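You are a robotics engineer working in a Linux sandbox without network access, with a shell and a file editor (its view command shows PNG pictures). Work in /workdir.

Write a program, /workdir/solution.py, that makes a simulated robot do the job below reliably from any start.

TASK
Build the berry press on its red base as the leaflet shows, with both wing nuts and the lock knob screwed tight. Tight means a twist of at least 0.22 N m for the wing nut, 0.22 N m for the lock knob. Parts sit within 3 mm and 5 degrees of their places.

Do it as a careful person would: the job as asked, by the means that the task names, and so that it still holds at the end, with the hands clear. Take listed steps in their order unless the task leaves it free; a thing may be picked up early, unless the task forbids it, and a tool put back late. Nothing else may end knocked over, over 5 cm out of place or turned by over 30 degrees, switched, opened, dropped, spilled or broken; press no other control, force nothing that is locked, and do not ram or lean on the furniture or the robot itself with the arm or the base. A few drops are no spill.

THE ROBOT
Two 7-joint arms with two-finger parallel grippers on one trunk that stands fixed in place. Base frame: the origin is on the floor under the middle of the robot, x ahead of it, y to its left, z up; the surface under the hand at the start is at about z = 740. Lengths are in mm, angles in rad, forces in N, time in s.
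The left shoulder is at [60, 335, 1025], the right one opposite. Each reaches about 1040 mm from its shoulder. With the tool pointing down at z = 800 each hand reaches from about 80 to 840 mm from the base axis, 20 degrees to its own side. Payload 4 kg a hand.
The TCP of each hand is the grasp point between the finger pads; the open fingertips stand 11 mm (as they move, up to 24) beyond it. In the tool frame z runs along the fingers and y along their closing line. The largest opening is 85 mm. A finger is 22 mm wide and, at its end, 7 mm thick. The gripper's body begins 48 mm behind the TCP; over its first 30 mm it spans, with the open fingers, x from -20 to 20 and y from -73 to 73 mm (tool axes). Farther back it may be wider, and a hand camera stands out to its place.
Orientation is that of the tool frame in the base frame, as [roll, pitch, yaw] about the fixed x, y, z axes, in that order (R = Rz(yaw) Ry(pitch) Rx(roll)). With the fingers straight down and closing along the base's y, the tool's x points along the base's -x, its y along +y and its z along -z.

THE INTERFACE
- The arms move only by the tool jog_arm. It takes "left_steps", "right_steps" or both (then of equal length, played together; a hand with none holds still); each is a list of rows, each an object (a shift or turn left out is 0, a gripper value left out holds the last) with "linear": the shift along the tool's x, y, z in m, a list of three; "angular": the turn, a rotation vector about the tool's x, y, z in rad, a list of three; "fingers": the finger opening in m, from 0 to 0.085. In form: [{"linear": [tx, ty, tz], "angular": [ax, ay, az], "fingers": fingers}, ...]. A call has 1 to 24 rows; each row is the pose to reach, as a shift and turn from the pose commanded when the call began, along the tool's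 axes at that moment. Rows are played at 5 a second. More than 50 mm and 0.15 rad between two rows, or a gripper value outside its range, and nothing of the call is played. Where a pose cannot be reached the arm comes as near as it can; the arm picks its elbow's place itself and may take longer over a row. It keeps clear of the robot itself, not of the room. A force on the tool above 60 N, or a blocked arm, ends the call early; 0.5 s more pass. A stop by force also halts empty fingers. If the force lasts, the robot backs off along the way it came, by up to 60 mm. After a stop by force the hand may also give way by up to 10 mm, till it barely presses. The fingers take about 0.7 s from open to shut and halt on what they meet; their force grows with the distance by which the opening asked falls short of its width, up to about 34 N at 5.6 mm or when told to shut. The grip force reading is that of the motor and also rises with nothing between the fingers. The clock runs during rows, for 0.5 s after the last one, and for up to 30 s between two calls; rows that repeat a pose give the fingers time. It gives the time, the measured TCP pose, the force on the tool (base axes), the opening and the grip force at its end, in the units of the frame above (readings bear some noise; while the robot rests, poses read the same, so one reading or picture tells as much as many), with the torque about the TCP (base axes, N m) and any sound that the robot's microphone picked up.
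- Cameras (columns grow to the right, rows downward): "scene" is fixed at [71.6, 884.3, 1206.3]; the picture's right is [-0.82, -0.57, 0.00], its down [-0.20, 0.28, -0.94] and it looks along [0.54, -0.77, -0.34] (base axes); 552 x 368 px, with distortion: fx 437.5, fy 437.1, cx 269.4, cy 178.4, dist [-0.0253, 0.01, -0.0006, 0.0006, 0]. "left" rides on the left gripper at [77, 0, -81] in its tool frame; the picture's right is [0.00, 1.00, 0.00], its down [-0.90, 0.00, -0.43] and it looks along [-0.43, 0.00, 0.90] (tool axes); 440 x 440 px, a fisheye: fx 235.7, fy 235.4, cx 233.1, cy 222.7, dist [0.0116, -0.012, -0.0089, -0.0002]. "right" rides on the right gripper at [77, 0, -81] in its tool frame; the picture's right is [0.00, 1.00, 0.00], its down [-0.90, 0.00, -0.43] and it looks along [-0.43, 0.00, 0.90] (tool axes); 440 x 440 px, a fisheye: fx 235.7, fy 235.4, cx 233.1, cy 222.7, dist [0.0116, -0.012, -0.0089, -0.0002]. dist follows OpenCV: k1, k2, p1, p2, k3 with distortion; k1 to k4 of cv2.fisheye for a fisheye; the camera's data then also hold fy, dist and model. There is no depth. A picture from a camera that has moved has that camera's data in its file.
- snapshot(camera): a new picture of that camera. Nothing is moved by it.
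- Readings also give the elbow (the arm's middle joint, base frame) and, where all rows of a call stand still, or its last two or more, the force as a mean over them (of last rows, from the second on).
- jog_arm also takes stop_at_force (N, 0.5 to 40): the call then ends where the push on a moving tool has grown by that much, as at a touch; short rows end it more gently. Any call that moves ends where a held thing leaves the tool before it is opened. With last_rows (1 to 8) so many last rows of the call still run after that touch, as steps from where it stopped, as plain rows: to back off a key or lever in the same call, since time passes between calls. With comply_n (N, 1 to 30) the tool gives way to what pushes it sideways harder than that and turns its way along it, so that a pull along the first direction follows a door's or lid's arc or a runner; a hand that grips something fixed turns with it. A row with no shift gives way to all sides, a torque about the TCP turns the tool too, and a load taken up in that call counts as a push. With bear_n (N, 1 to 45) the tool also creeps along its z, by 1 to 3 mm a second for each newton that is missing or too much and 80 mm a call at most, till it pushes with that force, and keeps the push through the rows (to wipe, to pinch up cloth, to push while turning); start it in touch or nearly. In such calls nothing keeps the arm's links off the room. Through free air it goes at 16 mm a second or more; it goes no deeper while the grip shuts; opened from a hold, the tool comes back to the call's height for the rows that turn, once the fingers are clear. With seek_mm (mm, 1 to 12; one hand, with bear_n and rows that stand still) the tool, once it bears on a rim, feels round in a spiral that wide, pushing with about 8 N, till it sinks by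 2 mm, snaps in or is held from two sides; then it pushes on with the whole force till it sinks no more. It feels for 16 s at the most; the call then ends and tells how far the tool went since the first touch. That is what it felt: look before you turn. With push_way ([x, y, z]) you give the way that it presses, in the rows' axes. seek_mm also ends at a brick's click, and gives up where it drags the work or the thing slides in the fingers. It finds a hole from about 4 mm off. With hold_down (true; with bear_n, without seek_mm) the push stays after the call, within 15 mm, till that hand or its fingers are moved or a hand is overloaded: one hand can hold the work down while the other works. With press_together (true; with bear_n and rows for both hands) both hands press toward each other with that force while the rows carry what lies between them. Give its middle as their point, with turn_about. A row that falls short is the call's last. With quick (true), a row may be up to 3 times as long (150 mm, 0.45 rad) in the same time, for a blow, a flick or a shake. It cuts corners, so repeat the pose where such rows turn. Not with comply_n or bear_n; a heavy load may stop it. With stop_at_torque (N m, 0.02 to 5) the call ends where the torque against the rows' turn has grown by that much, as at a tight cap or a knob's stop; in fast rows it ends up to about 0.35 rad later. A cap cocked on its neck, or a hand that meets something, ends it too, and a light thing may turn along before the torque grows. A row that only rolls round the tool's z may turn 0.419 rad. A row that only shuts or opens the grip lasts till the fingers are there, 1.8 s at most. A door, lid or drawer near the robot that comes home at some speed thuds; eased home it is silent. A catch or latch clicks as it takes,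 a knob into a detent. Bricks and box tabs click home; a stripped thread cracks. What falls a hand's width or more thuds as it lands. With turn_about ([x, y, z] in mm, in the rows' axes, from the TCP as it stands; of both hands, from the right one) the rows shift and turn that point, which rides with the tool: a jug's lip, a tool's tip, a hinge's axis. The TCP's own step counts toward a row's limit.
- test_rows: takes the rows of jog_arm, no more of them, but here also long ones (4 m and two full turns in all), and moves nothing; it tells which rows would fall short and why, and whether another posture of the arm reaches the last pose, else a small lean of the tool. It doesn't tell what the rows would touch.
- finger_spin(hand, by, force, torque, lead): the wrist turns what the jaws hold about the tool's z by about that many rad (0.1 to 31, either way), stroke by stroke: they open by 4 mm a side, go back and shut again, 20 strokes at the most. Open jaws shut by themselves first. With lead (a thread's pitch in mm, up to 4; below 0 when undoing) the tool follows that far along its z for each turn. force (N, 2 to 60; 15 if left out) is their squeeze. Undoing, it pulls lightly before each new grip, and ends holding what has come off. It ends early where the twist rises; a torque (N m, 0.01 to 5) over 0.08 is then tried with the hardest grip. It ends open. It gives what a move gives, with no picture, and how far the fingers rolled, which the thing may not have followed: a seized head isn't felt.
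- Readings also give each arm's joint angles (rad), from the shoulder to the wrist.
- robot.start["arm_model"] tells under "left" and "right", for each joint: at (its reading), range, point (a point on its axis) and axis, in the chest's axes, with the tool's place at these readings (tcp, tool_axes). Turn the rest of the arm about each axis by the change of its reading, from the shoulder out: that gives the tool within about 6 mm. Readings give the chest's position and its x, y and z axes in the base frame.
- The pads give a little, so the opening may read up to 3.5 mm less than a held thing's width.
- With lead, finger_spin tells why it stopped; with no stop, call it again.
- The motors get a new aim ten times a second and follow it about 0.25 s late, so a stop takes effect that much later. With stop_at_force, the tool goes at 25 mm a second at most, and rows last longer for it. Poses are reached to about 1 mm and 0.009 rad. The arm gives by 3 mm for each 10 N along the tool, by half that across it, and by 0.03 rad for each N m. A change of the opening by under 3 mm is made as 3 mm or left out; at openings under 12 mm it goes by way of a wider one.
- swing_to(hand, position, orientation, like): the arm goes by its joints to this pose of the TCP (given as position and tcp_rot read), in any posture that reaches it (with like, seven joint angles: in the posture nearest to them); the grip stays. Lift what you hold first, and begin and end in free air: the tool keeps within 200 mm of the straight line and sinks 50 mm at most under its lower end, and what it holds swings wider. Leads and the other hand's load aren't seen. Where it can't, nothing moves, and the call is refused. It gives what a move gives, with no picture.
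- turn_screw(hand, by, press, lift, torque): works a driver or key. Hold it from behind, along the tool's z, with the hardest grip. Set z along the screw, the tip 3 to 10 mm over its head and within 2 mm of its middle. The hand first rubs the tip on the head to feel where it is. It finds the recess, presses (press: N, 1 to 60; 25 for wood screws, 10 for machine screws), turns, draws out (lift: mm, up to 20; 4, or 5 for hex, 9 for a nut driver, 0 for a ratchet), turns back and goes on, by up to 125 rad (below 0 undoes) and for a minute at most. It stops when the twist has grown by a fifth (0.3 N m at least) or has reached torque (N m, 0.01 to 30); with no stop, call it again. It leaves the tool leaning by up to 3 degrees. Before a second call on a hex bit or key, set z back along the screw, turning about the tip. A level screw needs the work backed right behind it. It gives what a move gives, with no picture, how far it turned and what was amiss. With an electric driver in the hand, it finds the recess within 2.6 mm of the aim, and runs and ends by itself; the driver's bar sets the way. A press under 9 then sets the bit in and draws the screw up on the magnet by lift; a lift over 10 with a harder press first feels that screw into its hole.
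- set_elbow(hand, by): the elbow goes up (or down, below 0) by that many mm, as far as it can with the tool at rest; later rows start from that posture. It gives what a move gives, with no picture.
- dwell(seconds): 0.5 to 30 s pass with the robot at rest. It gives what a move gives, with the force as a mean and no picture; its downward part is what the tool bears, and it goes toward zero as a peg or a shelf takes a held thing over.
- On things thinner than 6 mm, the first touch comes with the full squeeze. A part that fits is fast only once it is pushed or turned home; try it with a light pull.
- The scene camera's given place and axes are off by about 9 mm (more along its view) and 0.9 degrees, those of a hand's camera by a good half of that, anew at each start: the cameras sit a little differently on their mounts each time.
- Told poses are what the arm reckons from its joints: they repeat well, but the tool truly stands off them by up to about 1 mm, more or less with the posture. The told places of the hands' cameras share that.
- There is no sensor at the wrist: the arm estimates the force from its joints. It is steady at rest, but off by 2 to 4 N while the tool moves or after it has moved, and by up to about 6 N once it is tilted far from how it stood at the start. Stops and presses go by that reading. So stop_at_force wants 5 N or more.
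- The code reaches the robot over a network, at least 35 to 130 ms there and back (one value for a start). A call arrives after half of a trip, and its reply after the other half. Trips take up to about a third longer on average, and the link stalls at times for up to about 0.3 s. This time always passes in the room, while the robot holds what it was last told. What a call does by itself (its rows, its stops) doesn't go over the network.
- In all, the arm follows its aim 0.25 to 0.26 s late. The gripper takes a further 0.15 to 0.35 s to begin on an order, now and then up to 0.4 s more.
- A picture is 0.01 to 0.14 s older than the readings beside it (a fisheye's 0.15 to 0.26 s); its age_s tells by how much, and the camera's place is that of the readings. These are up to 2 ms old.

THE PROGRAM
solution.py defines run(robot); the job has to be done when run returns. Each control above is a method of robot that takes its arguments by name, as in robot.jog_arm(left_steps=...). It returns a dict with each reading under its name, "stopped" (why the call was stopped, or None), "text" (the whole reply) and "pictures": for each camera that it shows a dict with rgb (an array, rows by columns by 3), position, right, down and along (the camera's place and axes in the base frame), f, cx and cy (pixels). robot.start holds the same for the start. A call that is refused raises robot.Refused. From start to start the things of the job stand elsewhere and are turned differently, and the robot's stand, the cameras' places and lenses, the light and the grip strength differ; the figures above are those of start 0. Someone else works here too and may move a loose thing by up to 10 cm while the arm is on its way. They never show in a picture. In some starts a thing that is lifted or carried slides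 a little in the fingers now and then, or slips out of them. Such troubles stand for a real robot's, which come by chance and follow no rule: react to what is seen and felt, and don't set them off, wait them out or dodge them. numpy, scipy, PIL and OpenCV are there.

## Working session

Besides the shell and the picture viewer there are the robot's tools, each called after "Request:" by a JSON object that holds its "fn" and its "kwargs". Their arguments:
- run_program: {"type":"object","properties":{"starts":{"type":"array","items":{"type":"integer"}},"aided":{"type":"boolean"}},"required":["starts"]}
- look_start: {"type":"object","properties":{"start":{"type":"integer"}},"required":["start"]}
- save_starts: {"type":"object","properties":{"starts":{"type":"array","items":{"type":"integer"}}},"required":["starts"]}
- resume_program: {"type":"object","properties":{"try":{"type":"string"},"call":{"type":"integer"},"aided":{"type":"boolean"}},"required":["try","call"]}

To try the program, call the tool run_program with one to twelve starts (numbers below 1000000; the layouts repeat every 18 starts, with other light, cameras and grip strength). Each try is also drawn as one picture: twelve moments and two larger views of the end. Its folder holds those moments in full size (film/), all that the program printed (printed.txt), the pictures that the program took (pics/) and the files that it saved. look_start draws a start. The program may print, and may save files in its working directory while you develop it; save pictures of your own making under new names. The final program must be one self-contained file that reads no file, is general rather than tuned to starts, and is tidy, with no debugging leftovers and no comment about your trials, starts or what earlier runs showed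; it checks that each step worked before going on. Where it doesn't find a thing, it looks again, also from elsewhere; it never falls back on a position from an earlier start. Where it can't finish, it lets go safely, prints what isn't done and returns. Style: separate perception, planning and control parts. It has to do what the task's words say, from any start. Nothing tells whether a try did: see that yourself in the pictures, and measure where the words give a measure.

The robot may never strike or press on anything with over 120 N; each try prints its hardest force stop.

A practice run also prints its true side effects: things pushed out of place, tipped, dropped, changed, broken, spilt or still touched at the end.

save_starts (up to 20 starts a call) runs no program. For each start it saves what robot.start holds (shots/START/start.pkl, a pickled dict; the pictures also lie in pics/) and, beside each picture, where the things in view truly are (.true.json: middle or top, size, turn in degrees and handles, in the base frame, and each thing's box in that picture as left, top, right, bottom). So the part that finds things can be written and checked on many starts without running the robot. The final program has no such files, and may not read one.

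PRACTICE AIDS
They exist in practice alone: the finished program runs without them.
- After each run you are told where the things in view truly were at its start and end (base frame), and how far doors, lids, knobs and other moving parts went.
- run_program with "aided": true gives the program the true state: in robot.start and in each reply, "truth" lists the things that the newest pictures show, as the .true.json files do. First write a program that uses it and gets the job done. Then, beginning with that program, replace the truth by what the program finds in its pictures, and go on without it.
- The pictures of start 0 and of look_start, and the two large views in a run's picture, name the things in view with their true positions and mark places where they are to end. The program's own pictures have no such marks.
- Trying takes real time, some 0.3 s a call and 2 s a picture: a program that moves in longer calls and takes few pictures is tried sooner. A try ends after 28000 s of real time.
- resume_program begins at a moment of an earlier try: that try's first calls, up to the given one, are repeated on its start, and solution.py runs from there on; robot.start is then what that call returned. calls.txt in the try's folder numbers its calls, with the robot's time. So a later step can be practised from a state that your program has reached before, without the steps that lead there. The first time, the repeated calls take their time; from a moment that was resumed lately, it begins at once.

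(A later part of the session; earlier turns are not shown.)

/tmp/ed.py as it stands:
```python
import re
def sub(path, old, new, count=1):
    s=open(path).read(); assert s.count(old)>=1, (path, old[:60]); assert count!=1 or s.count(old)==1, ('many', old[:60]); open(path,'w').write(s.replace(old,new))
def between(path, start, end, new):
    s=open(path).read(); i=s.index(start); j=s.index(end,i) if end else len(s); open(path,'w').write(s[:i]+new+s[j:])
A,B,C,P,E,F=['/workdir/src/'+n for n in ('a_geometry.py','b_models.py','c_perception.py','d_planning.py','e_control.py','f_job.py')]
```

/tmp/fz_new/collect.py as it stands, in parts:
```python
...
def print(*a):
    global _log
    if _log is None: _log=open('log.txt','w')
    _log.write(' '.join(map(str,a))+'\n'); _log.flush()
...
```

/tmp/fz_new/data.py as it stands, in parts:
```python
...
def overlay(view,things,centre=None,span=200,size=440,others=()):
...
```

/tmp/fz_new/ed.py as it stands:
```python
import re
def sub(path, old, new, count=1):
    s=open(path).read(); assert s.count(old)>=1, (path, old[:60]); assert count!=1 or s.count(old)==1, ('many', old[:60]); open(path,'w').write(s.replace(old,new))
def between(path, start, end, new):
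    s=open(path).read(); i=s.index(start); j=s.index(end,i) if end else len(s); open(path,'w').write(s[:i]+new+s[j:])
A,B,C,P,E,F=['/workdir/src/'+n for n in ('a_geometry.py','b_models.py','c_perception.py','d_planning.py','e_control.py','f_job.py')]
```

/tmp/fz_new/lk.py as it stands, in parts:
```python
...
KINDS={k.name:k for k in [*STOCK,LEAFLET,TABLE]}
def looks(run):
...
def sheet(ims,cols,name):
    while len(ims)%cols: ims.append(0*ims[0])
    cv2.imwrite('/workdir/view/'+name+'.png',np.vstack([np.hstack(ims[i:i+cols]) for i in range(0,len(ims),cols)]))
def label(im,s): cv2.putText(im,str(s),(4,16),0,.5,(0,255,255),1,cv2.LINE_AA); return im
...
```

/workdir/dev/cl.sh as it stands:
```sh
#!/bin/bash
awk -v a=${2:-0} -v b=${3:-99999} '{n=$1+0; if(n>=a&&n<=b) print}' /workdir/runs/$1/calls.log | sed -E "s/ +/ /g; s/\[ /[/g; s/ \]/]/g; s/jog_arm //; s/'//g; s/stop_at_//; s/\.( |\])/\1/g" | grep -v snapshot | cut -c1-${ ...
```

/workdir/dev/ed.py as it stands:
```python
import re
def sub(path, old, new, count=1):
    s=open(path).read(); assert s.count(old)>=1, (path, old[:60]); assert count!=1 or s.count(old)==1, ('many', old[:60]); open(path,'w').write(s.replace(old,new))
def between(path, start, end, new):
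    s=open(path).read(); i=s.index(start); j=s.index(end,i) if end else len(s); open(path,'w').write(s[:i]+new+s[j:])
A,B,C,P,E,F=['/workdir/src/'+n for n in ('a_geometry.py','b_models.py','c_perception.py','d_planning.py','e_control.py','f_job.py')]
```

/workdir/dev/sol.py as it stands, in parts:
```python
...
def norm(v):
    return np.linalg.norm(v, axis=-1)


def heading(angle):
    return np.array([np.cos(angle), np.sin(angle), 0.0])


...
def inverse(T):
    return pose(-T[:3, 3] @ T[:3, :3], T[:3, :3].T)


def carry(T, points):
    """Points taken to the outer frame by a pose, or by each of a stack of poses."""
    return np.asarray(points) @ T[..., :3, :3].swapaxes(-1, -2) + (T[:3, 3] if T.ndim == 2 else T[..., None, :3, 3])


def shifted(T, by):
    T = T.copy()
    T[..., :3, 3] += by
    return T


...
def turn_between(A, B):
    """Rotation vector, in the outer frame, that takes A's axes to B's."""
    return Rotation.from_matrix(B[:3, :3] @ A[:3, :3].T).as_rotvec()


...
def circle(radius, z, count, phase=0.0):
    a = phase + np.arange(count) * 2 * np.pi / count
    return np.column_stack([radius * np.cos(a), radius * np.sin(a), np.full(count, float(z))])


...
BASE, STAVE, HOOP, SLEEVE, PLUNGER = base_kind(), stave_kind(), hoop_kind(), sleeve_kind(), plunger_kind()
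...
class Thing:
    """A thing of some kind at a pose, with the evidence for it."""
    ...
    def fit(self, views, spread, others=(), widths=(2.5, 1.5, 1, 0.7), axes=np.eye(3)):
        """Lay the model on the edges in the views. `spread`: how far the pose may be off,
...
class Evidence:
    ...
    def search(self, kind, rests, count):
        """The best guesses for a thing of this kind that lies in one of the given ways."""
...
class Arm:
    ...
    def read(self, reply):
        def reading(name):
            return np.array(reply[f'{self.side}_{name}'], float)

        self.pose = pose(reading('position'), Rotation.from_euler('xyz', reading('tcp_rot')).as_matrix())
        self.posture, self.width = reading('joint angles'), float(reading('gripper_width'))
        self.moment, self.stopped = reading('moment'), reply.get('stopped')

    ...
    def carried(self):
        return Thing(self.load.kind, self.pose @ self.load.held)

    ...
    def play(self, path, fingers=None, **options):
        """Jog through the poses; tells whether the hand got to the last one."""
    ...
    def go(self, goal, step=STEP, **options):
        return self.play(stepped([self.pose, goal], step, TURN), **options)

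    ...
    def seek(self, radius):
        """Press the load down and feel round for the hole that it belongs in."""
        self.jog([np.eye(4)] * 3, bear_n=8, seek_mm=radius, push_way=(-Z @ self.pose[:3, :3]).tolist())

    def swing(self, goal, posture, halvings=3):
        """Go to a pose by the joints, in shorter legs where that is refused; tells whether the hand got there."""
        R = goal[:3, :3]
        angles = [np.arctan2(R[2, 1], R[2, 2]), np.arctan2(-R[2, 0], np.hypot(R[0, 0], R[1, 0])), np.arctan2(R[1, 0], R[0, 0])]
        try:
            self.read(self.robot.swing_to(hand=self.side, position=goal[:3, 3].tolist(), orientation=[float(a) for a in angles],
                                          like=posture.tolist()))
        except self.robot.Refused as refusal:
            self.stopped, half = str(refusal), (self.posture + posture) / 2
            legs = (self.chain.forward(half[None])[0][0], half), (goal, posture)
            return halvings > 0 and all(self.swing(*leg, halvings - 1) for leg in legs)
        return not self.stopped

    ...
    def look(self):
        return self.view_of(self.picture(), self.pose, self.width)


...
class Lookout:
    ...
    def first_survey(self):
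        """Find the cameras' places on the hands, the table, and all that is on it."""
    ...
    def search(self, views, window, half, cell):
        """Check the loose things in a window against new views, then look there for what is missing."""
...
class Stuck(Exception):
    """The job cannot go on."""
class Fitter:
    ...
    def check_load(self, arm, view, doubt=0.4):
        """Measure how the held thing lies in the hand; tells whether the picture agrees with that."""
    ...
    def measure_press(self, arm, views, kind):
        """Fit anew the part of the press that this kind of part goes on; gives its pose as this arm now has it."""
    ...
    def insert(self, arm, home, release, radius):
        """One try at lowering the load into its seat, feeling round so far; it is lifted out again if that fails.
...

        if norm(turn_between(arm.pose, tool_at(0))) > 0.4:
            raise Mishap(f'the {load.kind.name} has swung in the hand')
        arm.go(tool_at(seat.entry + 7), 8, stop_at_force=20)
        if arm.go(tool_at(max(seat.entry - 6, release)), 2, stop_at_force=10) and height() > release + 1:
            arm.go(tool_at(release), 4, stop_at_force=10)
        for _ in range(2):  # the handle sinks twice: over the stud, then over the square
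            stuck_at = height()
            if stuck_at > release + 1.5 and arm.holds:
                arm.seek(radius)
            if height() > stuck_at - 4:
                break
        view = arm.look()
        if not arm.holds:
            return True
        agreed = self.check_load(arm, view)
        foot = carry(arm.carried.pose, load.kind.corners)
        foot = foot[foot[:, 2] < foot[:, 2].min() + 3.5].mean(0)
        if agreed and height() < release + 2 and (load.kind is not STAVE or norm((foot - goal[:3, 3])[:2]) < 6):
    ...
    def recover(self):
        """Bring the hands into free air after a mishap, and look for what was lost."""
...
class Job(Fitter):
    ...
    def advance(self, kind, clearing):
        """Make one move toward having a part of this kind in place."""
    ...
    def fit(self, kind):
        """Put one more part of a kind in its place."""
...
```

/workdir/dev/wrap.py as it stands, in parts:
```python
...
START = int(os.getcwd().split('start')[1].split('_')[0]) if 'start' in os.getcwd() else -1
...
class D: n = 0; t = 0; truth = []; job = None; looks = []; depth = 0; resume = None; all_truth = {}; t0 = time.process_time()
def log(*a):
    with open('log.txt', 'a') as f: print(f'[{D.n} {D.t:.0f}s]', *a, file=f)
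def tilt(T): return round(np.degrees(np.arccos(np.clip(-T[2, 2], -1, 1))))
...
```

```bash
cd /workdir; python3 - <<'EOF'
import glob,re
for d in sorted(glob.glob('runs/02[56]_start*')):
    L=[l for l in open(d+'/calls.log').read().splitlines() if 'M[' in l]
    M=lambda l:float(re.search(r'M\[.*?, .*?, (.*?)\]',l).group(1))
    W=lambda l:re.search(r'w([\d.]+)/([\d.]+)',l).groups()
    knob=[(round(M(l)-M(L[i+1]),2),W(l)[1]) for i,l in enumerate(L) if "torque': 1.2" in l]
    nut=[]
    for i,l in enumerate(L):
        if "torque': 0.36" in l and 'stopped' in l:
            j=i+3
            while j<len(L) and not float(W(L[j])[0])>float(W(l)[0])+6: j+=1
            nut.append(round(max(M(L[j-1]),M(L[j-2]))-M(L[j]),2) if j<len(L) else None)
    if knob: print(d[-4:],len(knob),[k[0] for k in knob[-5:]],knob[-1][1], 'free max',max(k[0] for k in knob[:-4]),'nut',nut)
EOF
```

```text
4032 23 [-0.02, 0.06, 0.27, 0.44, 0.33] 36.0 free max 0.11 nut [0.8, 0.55]
4034 23 [0.11, 0.05, 0.24, 0.47, 0.31] 33.1 free max 0.15 nut [0.76, 0.72]
4035 23 [0.03, 0.01, 0.18, 0.33, 0.33] 31.1 free max 0.1 nut [0.8, 0.66]
4036 23 [-0.02, -0.12, 0.3, 0.37, 0.45] 43.6 free max 0.22 nut [0.78, 0.7]
4037 23 [0.12, -0.01, 0.29, 0.42, 0.44] 32.0 free max 0.16 nut [0.75, 0.0]
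4038 23 [0.14, 0.07, 0.26, 0.42, 0.32] 33.8 free max 0.22 nut [0.15, 0.73]
4039 23 [0.04, 0.01, 0.19, 0.45, 0.44] 30.7 free max 0.07 nut [0.72, 0.12]
4040 23 [0.03, -0.14, 0.17, 0.3, 0.45] 37.2 free max 0.22 nut [0.76, 0.66]
4043 23 [-0.01, 0.06, 0.24, 0.43, 0.5] 30.2 free max 0.16 nut [0.71, 0.81]
4048 24 [-0.02, 0.11, 0.47, 0.46, 0.39] 30.2 free max 0.09 nut [0.69, 0.12, 0.51]
4054 23 [0.22, 0.01, 0.2, 0.24, 0.48] 27.9 free max 0.22 nut [0.68, 0.67]
4044 23 [-0.07, -0.01, 0.21, 0.48, 0.37] 29.8 free max 0.28 nut [0.77, 0.86]
4045 23 [0.16, 0.06, 0.4, 0.34, 0.26] 28.8 free max 0.21 nut [0.26, 0.88, 0.63]
4046 23 [0.02, 0.0, 0.17, 0.48, 0.43] 28.8 free max 0.16 nut [0.1, 0.7]
4047 23 [-0.11, 0.06, 0.25, 0.45, 0.57] 32.5 free max 0.19 nut [0.83, 0.65]
4049 24 [0.13, 0.02, 0.45, 0.57, 0.45] 44.4 free max 0.17 nut [0.43, 0.58]
4050 24 [0.15, 0.09, 0.29, 0.31, 0.29] 21.0 free max 0.17 nut [0.72, 0.72]
4051 23 [-0.05, 0.01, 0.35, 0.51, 0.43] 41.1 free max 0.13 nut [0.55, 0.51]
4053 23 [0.01, 0.02, 0.23, 0.36, 0.44] 40.9 free max 0.15 nut [0.14, 0.46, 0.84]
4055 24 [-0.03, 0.15, 0.27, 0.16, 0.32] 23.2 free max 0.14 nut [0.73, 0.76]
4056 23 [0.0, 0.08, 0.27, 0.36, 0.36] 33.0 free max 0.14 nut [0.66, 0.68]
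4059 23 [0.04, 0.12, 0.33, 0.51, 0.55] 34.8 free max 0.11 nut [0.65, 0.66]
4060 24 [0.1, -0.03, 0.22, 0.36, 0.34] 28.9 free max 0.19 nut [0.52, 0.66]
```

```bash
cd /workdir; n=$(grep "torque': 0.36" runs/025_start4037/calls.log | grep stopped | tail -1 | cut -d' ' -f1); dev/cl.sh 025_start4037 $n $((n+18)) 120; grep -v "^$" dev/wrap.py | head -90
```

```text
831 1387.2 {torque: 0.36} r 23 p[469.6 -24.7 976.5] F[0.6 0.4 1.1] M[0.05, 0.2, 0.06] w34.8/0.4 q7 -2.07 stopped in row 
832 1388.6 r 4 p[467.5 -23.5 977.2] F[1.5 0.5 1.7] M[0.16, 0.33, 0.05] w25.2/0.1 q7 -1.67 
833 1390.2 r 2 p[467.8 -23.1 977.3] F[3.2 2.7 2] M[0.2, 0.22, 0.09] w18.4/32.0 q7 -1.672 
834 1391.2 r 2 p[467.8 -23.1 977.3] F[2.5 2.2 2] M[0.33, 0.15, -0.02] w18.4/32.2 q7 -1.672 
835 1392.2 r 2 p[467.5 -23.1 977.2] F[-0.7 0.5 0.3] M[0.27, -0.15, 0.06] w18.0/31.3 q7 -1.724 
836 1393.2 r 2 p[467.7 -23.3 977.2] F[-0.9 0 0.4] M[0.17, 0.05, 0.25] w17.6/31.2 q7 -1.784 
837 1394.2 r 2 p[467.7 -23.3 977.2] F[-0.4 0.8 -0.3] M[0.03, -0.13, 0.28] w17.6/31.7 q7 -1.852 
838 1395.2 r 2 p[467.5 -23 977.2] F[-0.8 0.6 -1] M[-0.05, -0.02, 0.56] w18.0/31.8 q7 -1.909 
839 1396.4 r 2 p[467.7 -23.3 977.2] F[-0.3 -0.7 -0.9] M[0.05, -0.08, 0.61] w18.4/32.2 q7 -1.967 
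840 1397.4 r 2 p[467.8 -23.3 977.2] F[-0.5 -1.6 -0.2] M[0.22, 0.15, 0.69] w18.8/31.9 q7 -2.025 
841 1398.8 r 2 p[467.7 -23.3 977.3] F[0.2 -0.7 0] M[0.13, 0.09, -0.01] w33.6/0.1 q7 -2.04 
842 1400.0 r 3 p[467.2 -23.1 1022.5] F[0.2 0.9 -0.9] M[0.08, 0.16, 0.17] w33.6/0.0 q7 -2.012 
843 1401.1 dwell {seconds: 0.5} 
845 1402.3 dwell {seconds: 0.5} 
846 1406.0 r 13 p[638.1 -195.3 845.2] F[0.7 -0.2 0.1] M[0.25, -0.03, -0.09] w36.8/0.0 q7 -2.414 
847 1407.1 dwell {seconds: 0.5} 
849 1408.3 dwell {seconds: 0.5} 
# ---------------- dev wrapper (never in the final program) ----------------
import os, pickle, time, traceback, warnings, glob
warnings.simplefilter('ignore')
np.set_printoptions(suppress=True, precision=1, linewidth=250)
START = int(os.getcwd().split('start')[1].split('_')[0]) if 'start' in os.getcwd() else -1
KINDS = {k.name: k for k in [*STOCK, LEAFLET, TABLE]}
NAMES = {'base':'base','stave':'stave','hoop':'hoop','sleeve':'sleeve','plunger':'plunger','crossbar':'crossbar','nut':'wing nut','handle':'handle','knob':'lock knob','rack':'rack','rest':'rest'}
class D: n = 0; t = 0; truth = []; job = None; looks = []; depth = 0; resume = None; all_truth = {}; t0 = time.process_time()
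def log(*a):
    with open('log.txt', 'a') as f: print(f'[{D.n} {D.t:.0f}s]', *a, file=f)
def tilt(T): return round(np.degrees(np.arccos(np.clip(-T[2, 2], -1, 1))))
def vs(thing):
    c = [t for t in D.truth if NAMES.get(t['name'].split()[-1]) == thing.kind.name]
    if not c: return 'no truth'
    t = min(c, key=lambda t: norm(t['centre'] - thing.middle))
    yaw = np.degrees(np.arctan2(thing.pose[1, 0], thing.pose[0, 0]))
    return f"est-true {thing.middle - t['centre']} tilt {np.degrees(np.arccos(np.clip(thing.pose[2,2],-1,1))):.0f}/{t['tilt']} yaw {yaw:.0f}/{t['yaw']:.0f}"
class Proxy:
    def __init__(s, robot): s.r = robot; s.Refused = robot.Refused; s.start = robot.start
    def __getattr__(s, name):
        def call(**kw):
            reply = getattr(s.r, name)(**kw)
            D.n += 1; D.t = reply.get('time_s', D.t); D.reply = reply
            if reply.get('truth'): D.truth = reply['truth']
            side = kw.get('hand') or ('left' if 'left_steps' in kw else 'right' if 'right_steps' in kw else None)
            with open('calls.log', 'a') as f:
                opts = {k: (np.round(v, 2).tolist() if not isinstance(v, (str, bool)) else v) for k, v in kw.items() if 'steps' not in k and k not in ('like', 'orientation')}
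                more = ''
                if side:
                    g = lambda k: np.array(reply[f'{side}_{k}'])
                    more = f"{side[0]} {len(kw.get(side + '_steps', []))} p{g('position')} F{g('contact_force')} M{g('moment').tolist()} w{g('gripper_width')}/{g('grasp_force')} q7 {g('joint angles')[6]}"
                print(D.n, f'{D.t:.1f}', name, opts or '', more, (reply.get('stopped') or '')[:110], file=f)
            return reply
        return call
def things_state(things): return [(t.kind.name, t.pose.copy(), t.support, t.colour, t.shown) for t in things]
def save_state(job, name):
    st = dict(call=D.n, start={k: v for k, v in job.arms[0].robot.start.items() if k != 'truth'}, table=job.room.table.pose, things=things_state(job.room.things),
              fitted=[job.room.things.index(t) for t in job.fitted if t in job.room.things], tight=[job.room.things.index(t) for t in job.tight], views=[t.views[:3] if t not in job.fitted else [] for t in job.room.things],
              arms=[(a.mount, a.gain, a.parked, None, a.load and (a.load.kind.name, a.load.held, a.load.width, a.load.opening)) for a in job.arms])
    st['views'] = [[v.__dict__ for v in vs_] for vs_ in st['views']]
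    pickle.dump(st, open(f'state_{D.n}.pkl', 'wb')); log('STATE', name, f'cpu {time.process_time() - D.t0:.0f}')
def load_state(robot, st):
    now = robot.start; robot.start = st['start']; job = Job(robot); D.n = st['call']
    job.room.table.pose = st['table']
    for (n, T, su, co, sh), views in zip(st['things'], st['views']):
        t = Thing(KINDS[n], T); t.support, t.colour, t.shown = su, co, sh; job.room.things.append(t)
        for d in views: v = View.__new__(View); v.__dict__.update(d); v.margin = 0.; t.views.append(v)
    job.fitted.extend(job.room.things[k] for k in st['fitted']); job.tight.extend(job.room.things[k] for k in st['tight'])
    for a, (m, g, p, aim, load) in zip(job.arms, st['arms']):
        a.mount, a.gain, a.parked = m, g, p
        a.load = load and Load(KINDS[load[0]], *load[1:], np.eye(4)); a.rest()
    return job
def after(cls, name, say):
    old = getattr(cls, name)
    def new(*a, **k):
        r = old(*a, **k); m = say(r, *a, **k)
        if m: log(m)
        return r
    setattr(cls, name, new)
def before(cls, name, say):
    old = getattr(cls, name)
    def new(*a, **k):
        m = say(*a, **k)
        if m: log(m)
        return old(*a, **k)
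    setattr(cls, name, new)
def keep_look(view, arm):
    arm.rest()
    d = {k: v for k, v in view.__dict__.items()}
    d['rgb'] = cv2.imencode('.png', view.rgb)[1]
    pickle.dump(dict(call=D.n, view=d, side=arm.side, tool=arm.pose, things=things_state(D.job.room.things), truth=D.truth,
                     load=arm.load and (arm.load.kind.name, arm.load.held, arm.load.width)), open('looks.pkl', 'ab'))
after(Arm, 'look', keep_look)
before(Mishap, '__init__', lambda s, m: 'MISHAP ' + m)
before(Job, 'fetch', lambda s, p: f'FETCH {p.thing.kind.name} at {p.thing.middle} {p.arm.side} tilt {tilt(p.tool)} w {p.width} cost {p.cost:.1f} direct {getattr(p, "direct", None)} moves {len(p.moves)} {(p.moves[-1] @ p.tool - p.tool)[:3, 3]}')
after(Job, 'confirm', lambda r, s, arm, t: f' confirm moved {norm(carry(r, t.middle) - t.middle):.1f} turn {np.degrees(norm(turn_between(np.eye(4), r))):.1f} {vs(t)}')
_fih = fit_in_hand
def fit_in_hand(kind, T, tool, *a, **k):
    t = _fih(kind, T, tool, *a, **k)
    log(f' in hand support {t.support:.2f} shown {t.shown:.2f} moved {(t.middle - carry(T, kind.middle)) @ tool[:3, :3]} turn {np.degrees(turn_between(T, t.pose)) @ tool[:3, :3]} {vs(t)}'); return t
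_fst = fit_standing
def fit_standing(parts, *a):
    t = _fst(parts, *a); log(f' press support {t.support:.2f} shown {t.shown:.2f} moved {(t.pose - parts[0].pose)[:3, 3]} at {t.pose[:2, 3]}'); return t
_fot = fit_on_thread
def fit_on_thread(kind, T, *a):
    t = _fot(kind, T, *a); log(f' on thread score {t.score:.2f} shown {t.shown:.2f} moved {t.middle - carry(T, kind.middle)} {vs(t)}'); return t
_wr = Job.wrench
def _wrench(arm, o):
    n = D.n; r = _wr(arm, o); log(f' WRENCH {r} calls {D.n - n} {vs([t for t in D.job.fitted if t.kind is NUT][-1])}'); return r
Job.wrench = staticmethod(_wrench)
```

```bash
cd /workdir; grep -v "^$" dev/wrap.py | tail -n +91 | cut -c1-260; cat dev/build.py; grep -n "^def circle" -A6 src/a_geometry.py; grep -n "^def stepped" -A14 src/a_geometry.py;  grep -n "^STEP\|^STAND_OFF\|HOVER =" src/*.py
```

```text
before(Job, 'find_on_thread', lambda s, arm, t, top, doubt: f' turns {s.turns[t]:.1f}' + ' DOUBT' * int(doubt))
def _cap(s, *a, **k):
    if D.t > 3600: raise Stuck('dev time cap')
before(Job, 'advance', _cap)
before(Room, 'way_to_the_open', lambda s, arm, w: f'TO THE OPEN {arm.side} {arm.posture}')
after(Room, 'hemmed_in', lambda r, s, t, b: r and f'HEMMED {t.kind.name} {t.middle}')
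before(Job, 'release', lambda s, arm, *a: f' release at {arm.carried.middle} tool tilt {tilt(arm.pose)} F {D.reply.get(arm.side + "_contact_force")}')
before(Job, 'set_down', lambda s, arm, *a: 'SET DOWN')
before(Lookout, 'search_near', lambda s, spot, *a: f'SEARCH NEAR {spot}')
before(Lookout, 'search_everywhere', lambda s, kind: f'SEARCH EVERYWHERE {kind.name}')
after(Lookout, 'search', lambda r, s, *a: f' missing { {k.name: n for k, n in s.missing.items()} }')
_fos = fit_on_seat
def fit_on_seat(kind, T, views, others):
    t = _fos(kind, T, views, others); log(f' on seat support {t.support:.2f} shown {t.shown:.2f} views {len(views)} misfit {misfit(kind, t.pose, T):.2f} moved {t.middle - carry(T, kind.middle)} {vs(t)}'); return t
before(Job, 'shove', lambda s, p: f'SHOVE {p.thing.kind.name} at {p.thing.middle} {p.arm.side} tilt {tilt(p.tool)} slide {p.moves[-1][:3, 3]} to {carry(p.end, p.thing.kind.middle)}')
after(Room, 'best_twist', lambda p, *a: f'TWIST {p and (p.arm.side, tilt(p.tool), p.posture)}')
after(Arm, 'seek', lambda r, s, radius: f' SEEK {radius} {(s.stopped or "")[30:60]}')
after(Job, 'fit', lambda r, s, kind: save_state(s, kind.name))
after(Lookout, 'first_survey', lambda r, s: save_state(D.job, 'survey'))
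def plan(job): job.build()
def summary():
    L = open('log.txt').read().splitlines()
    print(' | '.join((l.split('] ', 1)[1].replace('MISHAP ', '').replace('the ', '').strip()[:34] if 'left the tool' not in l else 'SLIP') for l in L if 'MISHAP' in l or ' turns' in l or 'DROP' in l)[:500], f'| {D.t:.0f}s')
def run(robot):
    cv2.setNumThreads(1)
    robot = Proxy(robot)
    try:
        if D.resume:
            job = D.job = load_state(robot, pickle.load(open(D.resume, 'rb')))
            Lookout.first_survey = lambda s: None
        else:
            job = D.job = Job(robot)
        plan(job)
        job.withdraw()
    except Stuck as e:
        log('STUCK', e); print('STUCK', e); job.withdraw()
    except Exception:
        log(traceback.format_exc()); print('CRASH', traceback.format_exc()[-300:])
    log(f'END cpu {time.process_time() - D.t0:.0f}'); summary()
import glob,sys
src=''.join(open(f).read() for f in sorted(glob.glob('/workdir/src/[a-z]_*.py')))
open('/workdir/dev/sol.py','w').write(src)
if len(sys.argv)>1: open('/workdir/solution.py','w').write(src+''.join(open(f).read() for f in sys.argv[1:] if f!='-'))
104:def circle(radius, z, count, phase=0.0):
105-    a = phase + np.arange(count) * 2 * np.pi / count
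106-    return np.column_stack([radius * np.cos(a), radius * np.sin(a), np.full(count, float(z))])
107-
108-
109-class Shape:
110-    """Convex solids (corner lists) with the lines that show in a picture.
87:def stepped(poses, step, turn):
88-    """Poses along a path after its first one, evenly spread at most `step` mm and `turn` rad apart."""
89-    poses = np.array(poses)
90-    places, turns = poses[:, :3, 3], Rotation.from_matrix(poses[:, :3, :3])
91-    legs = np.maximum(norm(np.diff(places, axis=0)) / step, (turns[1:] * turns[:-1].inv()).magnitude() / turn)
92-    spent = np.r_[0, np.cumsum(legs + 1e-6)]
93-    at = np.linspace(0, spent[-1], int(spent[-1]) + 2)[1:]
94-    path = np.tile(np.eye(4), (len(at), 1, 1))
95-    path[:, :3, :3] = Slerp(spent, turns)(at).as_matrix()
96-    path[:, :3, 3] = np.column_stack([np.interp(at, spent, axis) for axis in places.T])
97-    return path
98-
99-
100-def ramp(value, zero, one):
101-    return np.clip((value - zero) / (one - zero), 0, 1)
src/d_planning.py:10:STEP, TURN, ROLL = 43.0, 0.128, 0.39
src/d_planning.py:11:STAND_OFF, LIFT, HOVER = 75.0, 60.0, 14.0
```

```bash
cd /workdir; python3 - <<'EOF'
import sys
sys.path.insert(0,'dev')
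from ed import *
sub(E,'''    def swing(self, goal, posture, halvings=3):''','''    def dab(self, depth):
        """Touch the load down all round where it has stuck, till it sinks by `depth`; for one that tilts rather than slides."""
        stuck = self.pose
        for aside in (*circle(1.6, 0, 6), *circle(3, 0, 10, 0.3)):
            self.play([shifted(self.pose, 4 * Z), shifted(stuck, aside + 4 * Z)])
            if self.go(shifted(stuck, aside - min(depth, 6) * Z), 1.5, stop_at_force=7) or not self.holds:
                self.go(shifted(stuck, aside - depth * Z), 4, stop_at_force=10)
                break

    def swing(self, goal, posture, halvings=3):''')
EOF
cat > dev/xs.py <<'EOF'
def plan(job):
    job.lookout.first_survey()
    res=[]
    def trial(arm, home, release, radius):
        for k in range(12):
            load=arm.load; view=arm.look()
            if not arm.holds: break
            job.check_load(arm,view); goal=shifted(job.measure_press(arm,[view],SLEEVE)@home, 2.2*heading(k//2*2.4+START))
            at=lambda h: shifted(goal,Z*h)@inverse(load.held)
            height=lambda:(arm.carried.pose-goal)[2,3]
            arm.go(at(119),8); arm.go(at(45),30); arm.go(at(release),4,stop_at_force=10)
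            h0=height(); n=D.n; t=D.t
            if h0>release+1.5:
                if k%2: arm.seek(6)
                else: arm.dab(h0-release)
            n=D.n-n; t=D.t-t; h1=height(); before=load.held
            if arm.holds: job.check_load(arm,arm.look())
            res.append(f"{'seek' if k%2 else 'dab'} {h0:.0f}>{h1:.0f}/{height():.0f} n{n} t{np.degrees(norm(turn_between(before,load.held))):.0f}"); log(res[-1])
            arm.go(shifted(arm.pose,Z*(133-height())),20)
        print(' | '.join(res)); raise Stuck('done')
    job.insert=trial
    for _ in range(6):
        try: job.advance(SLEEVE,False)
        except Mishap: job.recover()
EOF
python3 dev/build.py dev/wrap.py dev/xs.py
```

```text
(no output)
```

Request:
{"fn": "run_program", "kwargs": {"starts": [4046,4039,4050,4045]}}

```text
start 4046: the program ran to its end; ended at 396 s after 238 calls; force stops 0; side effects: none; picture: runs/027_start4046/film.png
truly, at the start (base frame, mm): berry press base middle [627.0, -89.0, 849.0], turned -89.0 degrees; oak stave middle [464.0, 444.0, 746.0], turned -12.0 degrees; oak stave middle [586.0, 381.0, 746.0], turned -151.0 degrees; oak stave middle [718.0, 322.0, 746.0], turned -165.0 degrees; oak stave middle [473.0, -58.0, 746.0], turned 80.0 degrees; oak stave middle [816.0, 148.0, 746.0], turned 169.0 degrees; oak stave middle [556.0, 84.0, 746.0], turned 90.0 degrees; oak stave middle [839.0, 295.0, 746.0], turned -47.0 degrees; oak stave middle [671.0, 67.0, 746.0], turned 123.0 degrees; basket hoop middle [528.0, 200.0, 751.0], turned 172.0 degrees; sieve sleeve middle [713.0, -286.0, 802.0], turned -17.0 degrees; wooden plunger middle [782.0, -432.0, 804.0], turned 33.0 degrees; press crossbar middle [385.0, -271.0, 755.0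], turned 93.0 degrees; press handle middle [663.0, -566.0, 749.0], turned 22.0 degrees; wing nut middle [786.0, -96.0, 749.0], turned -71.0 degrees; wing nut middle [659.0, -397.0, 749.0], turned -175.0 degrees
truly, at the end (base frame, mm): berry press base middle [627.0, -89.0, 849.0], turned -89.0 degrees; oak stave middle [464.0, 444.0, 746.0], turned -12.0 degrees; oak stave middle [586.0, 381.0, 746.0], turned -151.0 degrees; oak stave middle [718.0, 322.0, 746.0], turned -165.0 degrees; oak stave middle [473.0, -58.0, 746.0], turned 80.0 degrees; oak stave middle [816.0, 148.0, 746.0], turned 169.0 degrees; oak stave middle [556.0, 84.0, 746.0], turned 90.0 degrees; oak stave middle [839.0, 295.0, 746.0], turned -47.0 degrees; oak stave middle [671.0, 67.0, 746.0], turned 123.0 degrees; basket hoop middle [528.0, 200.0, 751.0], turned 172.0 degrees; sieve sleeve middle [521.0, -507.0, 802.0], turned -4.0 degrees; wooden plunger middle [782.0, -432.0, 804.0], turned 33.0 degrees; press crossbar middle [385.0, -271.0, 755.0], turned 93.0 degrees; press handle middle [663.0, -566.0, 749.0], turned 22.0 degrees; wing nut middle [786.0, -96.0, 749.0], turned -71.0 degrees; wing nut middle [659.0, -397.0, 749.0], turned -175.0 degrees
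dab 22>5/5 n23 t0 | seek 23>19/28 n1 t5 | dab 5>5/5 n0 t0 | seek 5>5/5 n0 t0 | dab 28>5/1 n3 t1 | seek 24>20/25 n1 t4 | dab 4>4/4 n0 t1 | seek 22>22/24 n1 t2 | dab 24>5/5 n3 t1 | seek 4>4/5 n0 t0 | dab 24>22/23 n7 t1 | seek 24>21/24 n1 t5
STUCK done
 | 396s

start 4039: the program ran to its end; ended at 346 s after 234 calls; force stops 0; side effects: none; picture: runs/027_start4039/film.png
truly, at the start (base frame, mm): berry press base middle [614.0, 70.0, 849.0], turned -90.0 degrees; oak stave middle [649.0, 521.0, 746.0], turned 120.0 degrees; oak stave middle [760.0, 219.0, 760.0], turned -67.0 degrees; oak stave middle [702.0, 509.0, 746.0], turned -55.0 degrees; oak stave middle [560.0, 416.0, 758.0], turned 88.0 degrees; oak stave middle [743.0, 228.0, 751.0], turned 113.0 degrees; oak stave middle [433.0, 185.0, 746.0], turned -11.0 degrees; oak stave middle [800.0, 49.0, 746.0], turned -159.0 degrees; oak stave middle [457.0, 549.0, 746.0], turned -155.0 degrees; basket hoop middle [512.0, 312.0, 751.0], turned -91.0 degrees; sieve sleeve middle [710.0, -144.0, 802.0], turned -11.0 degrees; wooden plunger middle [699.0, -288.0, 804.0], turned 122.0 degrees; press crossbar middle [518.0, -232.0, 799.0], turned -92.0 degrees; press handle middle [813.0, -186.0, 749.0], turned 81.0 degrees; wing nut middle [446.0, -27.0, 749.0], turned 166.0 degrees; wing nut middle [583.0, -196.0, 749.0], turned 115.0 degrees
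truly, at the end (base frame, mm): berry press base middle [614.0, 70.0, 849.0], turned -90.0 degrees; oak stave middle [649.0, 521.0, 746.0], turned 120.0 degrees; oak stave middle [760.0, 219.0, 760.0], turned -67.0 degrees; oak stave middle [702.0, 509.0, 746.0], turned -55.0 degrees; oak stave middle [560.0, 416.0, 758.0], turned 88.0 degrees; oak stave middle [743.0, 228.0, 751.0], turned 113.0 degrees; oak stave middle [433.0, 185.0, 746.0], turned -11.0 degrees; oak stave middle [800.0, 49.0, 746.0], turned -159.0 degrees; oak stave middle [457.0, 549.0, 746.0], turned -155.0 degrees; basket hoop middle [512.0, 312.0, 751.0], turned -91.0 degrees; sieve sleeve middle [671.0, -156.0, 802.0], turned 1.0 degrees; wooden plunger middle [699.0, -288.0, 804.0], turned 122.0 degrees; press crossbar middle [518.0, -232.0, 799.0], turned -92.0 degrees; press handle middle [813.0, -186.0, 749.0], turned 81.0 degrees; wing nut middle [446.0, -27.0, 749.0], turned 166.0 degrees; wing nut middle [583.0, -196.0, 749.0], turned 115.0 degrees
dab 23>4/5 n7 t0 | seek 23>18/26 n1 t1 | dab 5>5/4 n0 t1 | seek 5>5/4 n0 t0 | dab 5>5/6 n0 t0 | seek 4>4/5 n0 t0 | dab 23>4/5 n23 t0 | seek 5>5/5 n0 t0 | dab 21>16/22 n3 t3 | seek 4>4/5 n0 t0 | dab 23>5/5 n5 t0 | seek 23>-1/-0 n1 t0
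STUCK done
 | 346s

start 4050: the program ran to its end; ended at 424 s after 249 calls; force stops 0; side effects: none; picture: runs/027_start4050/film.png
truly, at the start (base frame, mm): berry press base middle [619.0, 11.0, 849.0], turned -88.0 degrees; oak stave middle [621.0, 185.0, 746.0], turned 109.0 degrees; oak stave middle [579.0, 440.0, 746.0], turned 46.0 degrees; oak stave middle [458.0, 89.0, 746.0], turned -40.0 degrees; oak stave middle [780.0, 59.0, 746.0], turned 141.0 degrees; oak stave middle [660.0, 477.0, 797.0], turned -85.0 degrees; oak stave middle [728.0, 405.0, 751.0], turned -90.0 degrees; oak stave middle [823.0, 216.0, 746.0], turned 47.0 degrees; oak stave middle [888.0, 408.0, 746.0], turned -43.0 degrees; basket hoop middle [514.0, 274.0, 751.0], turned -76.0 degrees; sieve sleeve middle [767.0, -182.0, 802.0], turned 173.0 degrees; wooden plunger middle [833.0, -310.0, 804.0], turned -80.0 degrees; press crossbar middle [516.0, -372.0, 789.0], turned 71.0 degrees; press handle middle [628.0, -238.0, 749.0], turned -82.0 degrees; wing nut middle [725.0, -383.0, 749.0], turned 160.0 degrees; wing nut middle [755.0, -456.0, 749.0], turned 52.0 degrees
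truly, at the end (base frame, mm): berry press base middle [619.0, 11.0, 849.0], turned -88.0 degrees; oak stave middle [621.0, 185.0, 746.0], turned 109.0 degrees; oak stave middle [579.0, 440.0, 746.0], turned 46.0 degrees; oak stave middle [458.0, 89.0, 746.0], turned -40.0 degrees; oak stave middle [780.0, 59.0, 746.0], turned 141.0 degrees; oak stave middle [660.0, 477.0, 797.0], turned -85.0 degrees; oak stave middle [728.0, 405.0, 751.0], turned -90.0 degrees; oak stave middle [823.0, 216.0, 746.0], turned 47.0 degrees; oak stave middle [888.0, 408.0, 746.0], turned -43.0 degrees; basket hoop middle [514.0, 274.0, 751.0], turned -76.0 degrees; sieve sleeve middle [620.0, -456.0, 802.0], turned 146.0 degrees; wooden plunger middle [833.0, -310.0, 804.0], turned -80.0 degrees; press crossbar middle [516.0, -372.0, 789.0], turned 71.0 degrees; press handle middle [628.0, -238.0, 749.0], turned -82.0 degrees; wing nut middle [725.0, -383.0, 749.0], turned 160.0 degrees; wing nut middle [755.0, -456.0, 749.0], turned 52.0 degrees
dab 5>5/5 n0 t0 | seek 5>5/6 n0 t0 | dab 23>6/6 n9 t1 | seek 6>6/6 n0 t0 | dab 5>5/4 n0 t1 | seek 21>15/25 n1 t2 | dab 24>5/6 n5 t1 | seek 21>15/23 n1 t8 | dab 23>18/23 n9 t2 | seek 22>19/22 n1 t0 | dab 20>4/6 n5 t1 | seek 22>17/26 n1 t0
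STUCK done
grasp of sleeve failed | 424s

start 4045: the program ran to its end; ended at 435 s after 281 calls; force stops 0; side effects: none; picture: runs/027_start4045/film.png
truly, at the start (base frame, mm): berry press base middle [613.0, -30.0, 849.0], turned -90.0 degrees; oak stave middle [483.0, 439.0, 746.0], turned -105.0 degrees; oak stave middle [752.0, 14.0, 746.0], turned -157.0 degrees; oak stave middle [688.0, 132.0, 746.0], turned 177.0 degrees; oak stave middle [806.0, 124.0, 746.0], turned -58.0 degrees; oak stave middle [501.0, 391.0, 746.0], turned -176.0 degrees; oak stave middle [664.0, 456.0, 746.0], turned -140.0 degrees; oak stave middle [441.0, 318.0, 746.0], turned -12.0 degrees; oak stave middle [414.0, 237.0, 746.0], turned -153.0 degrees; basket hoop middle [533.0, 188.0, 751.0], turned -93.0 degrees; sieve sleeve middle [700.0, -302.0, 802.0], turned -142.0 degrees; wooden plunger middle [768.0, -458.0, 804.0], turned -84.0 degrees; press crossbar middle [442.0, -103.0, 789.0], turned -97.0 degrees; press handle middle [767.0, -138.0, 749.0], turned 83.0 degrees; wing nut middle [610.0, -477.0, 749.0], turned -161.0 degrees; wing nut middle [542.0, -195.0, 749.0], turned -92.0 degrees
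truly, at the end (base frame, mm): berry press base middle [613.0, -30.0, 849.0], turned -90.0 degrees; oak stave middle [483.0, 439.0, 746.0], turned -105.0 degrees; oak stave middle [752.0, 14.0, 746.0], turned -157.0 degrees; oak stave middle [688.0, 132.0, 746.0], turned 177.0 degrees; oak stave middle [806.0, 124.0, 746.0], turned -58.0 degrees; oak stave middle [501.0, 391.0, 746.0], turned -176.0 degrees; oak stave middle [664.0, 456.0, 746.0], turned -140.0 degrees; oak stave middle [441.0, 318.0, 746.0], turned -12.0 degrees; oak stave middle [414.0, 237.0, 746.0], turned -153.0 degrees; basket hoop middle [533.0, 188.0, 751.0], turned -93.0 degrees; sieve sleeve middle [646.0, -304.0, 802.0], turned 144.0 degrees; wooden plunger middle [768.0, -458.0, 804.0], turned -84.0 degrees; press crossbar middle [442.0, -103.0, 789.0], turned -97.0 degrees; press handle middle [767.0, -138.0, 749.0], turned 83.0 degrees; wing nut middle [610.0, -477.0, 749.0], turned -161.0 degrees; wing nut middle [542.0, -195.0, 749.0], turned -92.0 degrees
dab 24>4/4 n3 t0 | seek 24>0/1 n1 t1 | dab 22>5/5 n29 t1 | seek 23>20/22 n1 t3 | dab 24>4/4 n15 t0 | seek 24>22/23 n1 t4 | dab 4>4/5 n0 t0 | seek 5>5/5 n0 t0 | dab 22>5/6 n29 t0 | seek 24>22/24 n1 t2 | dab 24>4/5 n3 t0 | seek 4>4/5 n0 t0
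STUCK done
 | 434s
```

```bash
cd /workdir; python3 - <<'EOF'
import sys
sys.path.insert(0,'dev')
from ed import *
sub(F,'''            if stuck_at > release + 1.5 and arm.holds:
                arm.seek(radius)
''','''            if stuck_at > release + 1.5 and arm.holds:
                arm.dab(stuck_at - release) if load.kind is SLEEVE else arm.seek(radius)
''')
EOF
python3 dev/build.py -; grep -B3 -A3 "did not come up" runs/026_start4060/log.txt | cut -c1-150 | head -40; grep -A3 -B14 "does not go in" runs/026_start4055/log.txt | cut -c1-150
```

```text
[256 396s]  confirm moved 0.7 turn 0.4 no truth
[256 396s] FETCH stave at [ 576.  -440.6  797.5] right tilt 0 w 12 cost -4.1 direct True moves 2 [0. 0. 3.]
[260 405s]  confirm moved 1.9 turn 0.3 no truth
[268 416s] MISHAP the stave did not come up
[269 417s] SEARCH NEAR [ 577.5 -441.3  860.9]
[281 438s]  missing {}
[281 438s] FETCH stave at [ 596.3 -402.1  746. ] right tilt 20 w 36 cost 2.1 direct False moves 2 [0. 0. 3.]
--
[348 533s] STATE stave cpu 55
[348 533s] FETCH stave at [ 774.5 -272.3  752.2] right tilt 37 w 36 cost 6.4 direct False moves 2 [0. 0. 3.]
[353 547s]  confirm moved 2.1 turn 0.1 no truth
[360 558s] MISHAP the stave did not come up
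[362 560s] SEARCH NEAR [ 771.9 -273.2  766.9]
[372 578s]  missing {}
[372 578s] FETCH stave at [ 772.4 -275.2  746. ] right tilt 10 w 36 cost 4.9 direct False moves 2 [0. 0. 3.]
[376 584s]  confirm moved 1.0 turn 0.0 no truth
[384 595s] MISHAP the stave did not come up
[387 599s] SEARCH NEAR [ 772.8 -275.2  810. ]
[396 613s]  missing {}
[396 613s] FETCH stave at [ 773.4 -276.9  746. ] right tilt 52 w 36 cost 4.0 direct False moves 2 [0. 0. 3.]
--
[422 654s]  confirm moved 1.8 turn 0.2 no truth
[422 654s] FETCH stave at [ 256.2 -794.9  797.5] right tilt 0 w 12 cost -0.7 direct True moves 2 [0. 0. 3.]
[426 660s]  confirm moved 2.1 turn 0.5 no truth
[434 671s] MISHAP the stave did not come up
[435 672s] SEARCH NEAR [ 257.5 -794.1  861.8]
[445 688s]  missing {}
[445 688s] FETCH stave at [ 258.7 -726.5  758. ] right tilt 30 w 12 cost 1.9 direct True moves 2 [0. 0. 3.]
[492 816s]  in hand support 0.50 shown 0.78 moved [-0.9  0.4  0.2] turn [ 0.3  0.4 -0. ] no truth
[496 822s]  in hand support 0.49 shown 0.80 moved [ 0.3 -0.2 -0.2] turn [ 0.2  0.1 -0.1] no truth
[500 829s]  in hand support 0.73 shown 0.64 moved [ 1.7 -0.3 -3.9] turn [-0.3 -1.1  1.4] no truth
[500 829s]  press support 0.56 shown 0.34 moved [ 0.  -1.3 -0.1] at [573.5 -28.5]
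[503 850s]  SEEK 4 
[506 852s]  in hand support 0.69 shown 0.57 moved [-0.3  0.1 -0.3] turn [ 0.1  0.1 -0.1] no truth
[510 855s]  in hand support 0.71 shown 0.57 moved [ 0.  -0.  -0.1] turn [ 0.   0.  -0.1] no truth
[510 855s]  press support 0.54 shown 0.41 moved [ 0.3  0.3 -0.2] at [573.8 -28.3]
[513 876s]  SEEK 6 
[516 878s]  in hand support 0.67 shown 0.51 moved [-1.5 -0.2 -0.8] turn [ 0.5 -1.5 -1. ] no truth
[520 882s]  in hand support 0.65 shown 0.54 moved [0.  0.1 0. ] turn [-0.  0. -0.] no truth
[520 882s]  press support 0.54 shown 0.39 moved [ 0.1 -0.1 -0.2] at [573.9 -28.4]
[523 903s]  SEEK 8 
[526 905s]  in hand support 0.62 shown 0.61 moved [ 0.  -0.3 -0.7] turn [ 0.6  0.  -0.3] no truth
[527 906s] MISHAP the stave does not go in
[532 911s]  in hand support 0.53 shown 0.82 moved [ 8.9 -1.2 -4. ] turn [ 1.7 12.5 -1.3] no truth
[536 918s]  in hand support 0.62 shown 0.54 moved [-7.   1.3  0.8] turn [ -2.3 -11.3   2. ] no truth
[536 918s]  press support 0.55 shown 0.38 moved [ 0.2 -0.  -0.2] at [574.1 -28.4]
```

```bash
cd /workdir; sed -n '/\[4[78][0-9] /p;/\[53[6-9] /p;/\[54[0-9] /p' runs/026_start4055/log.txt | cut -c1-150; dev/cl.sh 026_start4055 500 527 110 | grep -v dwell; cd dev; cat > r26.py <<'EOF'
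from lk import *
ims=[]
for L in [L for L in looks('026_start4055') if L['call'] in (500,506,516,526)]:
    kind=KINDS[L['load'][0]]; T=L['tool']@L['load'][1]
    h=[t for t in L['things'] if t.kind is BASE]
    s=Thing(kind,T); foot=min(carry(T,[Z*57,-Z*57]),key=lambda p:p[2])
    ims.append(label(overlay(L['view'],[s]+h,foot,130,330),L['call']))
sheet(ims,4,'a')
EOF
python3 r26.py
```

```text
[473 785s]  confirm moved 0.4 turn 1.6 no truth
[473 785s] FETCH stave at [568.6 494.3 797.5] left tilt 10 w 12 cost -0.4 direct True moves 2 [0. 0. 3.]
[482 805s]  confirm moved 1.0 turn 1.3 no truth
[536 918s]  in hand support 0.62 shown 0.54 moved [-7.   1.3  0.8] turn [ -2.3 -11.3   2. ] no truth
[536 918s]  press support 0.55 shown 0.38 moved [ 0.2 -0.  -0.2] at [574.1 -28.4]
[539 939s]  SEEK 4 
[542 941s]  in hand support 0.69 shown 0.55 moved [ 1.3  0.4 -2. ] turn [-0.3  3.2 -0. ] no truth
[546 945s]  in hand support 0.69 shown 0.58 moved [-0.  -0.3 -0.1] turn [ 0.1 -0.  -0.1] no truth
[546 945s]  press support 0.53 shown 0.40 moved [-0.2  0.2 -0.1] at [573.9 -28.1]
[549 965s]  SEEK 6 
501 830.2 {force: 20} l 2 p[616.9 10.5 920] F[0.9 -1.7 2.3] M[0.38, 0.23, 0.0] w12.2/22.7 q7 -2.646 
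502 832.3 {force: 10} l 7 p[616.3 10.1 917.9] F[1.3 -0.9 2.9] M[0.35, 0.32, 0.03] w12.2/22.8 q7 -2.649 stopped
503 849.5 {bear_n: 8, seek_mm: 4, push_way: [0.17, 0.0, 0.99]} l 3 p[616.4 10.3 914.9] F[1.6 -1.9 9.1] M[0.27,
507 852.9 l 2 p[614.4 10.3 920] F[2.2 -0.2 -0.3] M[0.07, 0.45, -0.11] w12.2/22.6 q7 -2.63 
511 857.0 {force: 20} l 1 p[616 10.8 918.2] F[1 -0.6 0.4] M[0.16, 0.21, -0.05] w12.2/22.6 q7 -2.641 
512 859.1 {force: 10} l 6 p[616.5 10.7 914.9] F[0.3 -1 1.2] M[0.35, 0.32, 0.04] w12.2/22.1 q7 -2.641 stopped i
513 876.2 {bear_n: 8, seek_mm: 6, push_way: [0.17, 0.0, 0.99]} l 3 p[613.2 14.6 911.8] F[-0.7 -1.1 8.8] M[-0.1
517 879.7 l 2 p[613.3 18 919.2] F[-0.5 -1.6 -0.2] M[0.37, 0.12, 0.06] w12.2/22.5 q7 -2.623 
521 883.2 {force: 20} l 2 p[615.5 9.9 918.4] F[1.2 -1.2 -0.8] M[0.16, 0.31, -0.02] w12.2/21.9 q7 -2.634 
522 885.4 {force: 10} l 7 p[615.9 9.8 912.7] F[0.3 -1.8 1.3] M[0.45, 0.2, 0.05] w12.2/22.7 q7 -2.635 stopped i
523 902.6 {bear_n: 8, seek_mm: 8, push_way: [0.14, -0.01, 0.99]} l 3 p[622.2 10.5 910.3] F[-3.4 -0.8 8.6] M[0.
527 906.0 l 2 p[624.4 12.3 920.2] F[1.6 -0.8 -0.3] M[0.19, 0.41, 0.05] w12.2/23.0 q7 -2.615 
```

View /workdir/view/a.png

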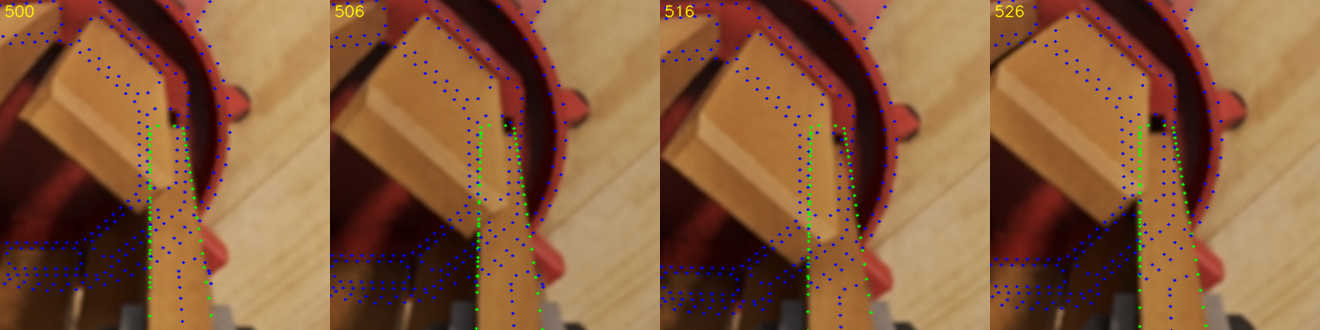

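```bash
cd /workdir; python3 - <<'EOF'
import sys
sys.path.insert(0,'dev')
from ed import *
sub(E,'''    def dab(self, depth):''','''    def dab(self, depth, spacing):''')
sub(E,'''(*circle(1.6, 0, 6), *circle(3, 0, 10, 0.3))''','''spacing * np.vstack([circle(1, 0, 6), circle(1.9, 0, 10, 0.3)])''')
sub(F,'''arm.dab(stuck_at - release) if''','''arm.dab(stuck_at - release, 1.6) if''')
EOF
cat > dev/xs.py <<'EOF'
def plan(job):
    job.lookout.first_survey()
    res=[]; real=job.insert; count=[0]
    def trial(arm, home, release, radius):
        if radius==4:
          count[0]+=1; res.append(f'W{arm.load.width} T{tilt(arm.pose)}')
          for k in range(6):
            load=arm.load; view=arm.look()
            if not arm.holds: break
            job.check_load(arm,view); goal=shifted(job.measure_press(arm,[view],STAVE)@home, 3.8*heading((k//2+3*count[0])*2.4+START))
            at=lambda h: shifted(goal,Z*h)@inverse(load.held)
            height=lambda:(arm.carried.pose-goal)[2,3]
            arm.go(at(30),8); arm.go(at(17),2,stop_at_force=10) and arm.go(at(release),4,stop_at_force=10)
            h0=height(); n=D.n; t=D.t
            if h0>release+1.5:
                if (k+count[0])%2: arm.seek(6)
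                else: arm.dab(h0-release,2.6)
            n=D.n-n; t=D.t-t; h1=height(); before=load.held
            if arm.holds: job.check_load(arm,arm.look())
            res.append(f"{'seek' if (k+count[0])%2 else 'dab'} {h0:.0f}>{h1:.0f}/{height():.0f} n{n} t{np.degrees(norm(turn_between(before,load.held))):.0f}"); log(res[-1])
            arm.go(shifted(arm.pose,Z*(37-height())),10)
        return real(arm,home,release,radius)
    job.insert=trial
    try:
        for _ in range(4): job.fit(STAVE)
    finally: print(' | '.join(r for r in res if ' n0 ' not in r))
EOF
python3 dev/build.py dev/wrap.py dev/xs.py
```

```text
(no output)
```

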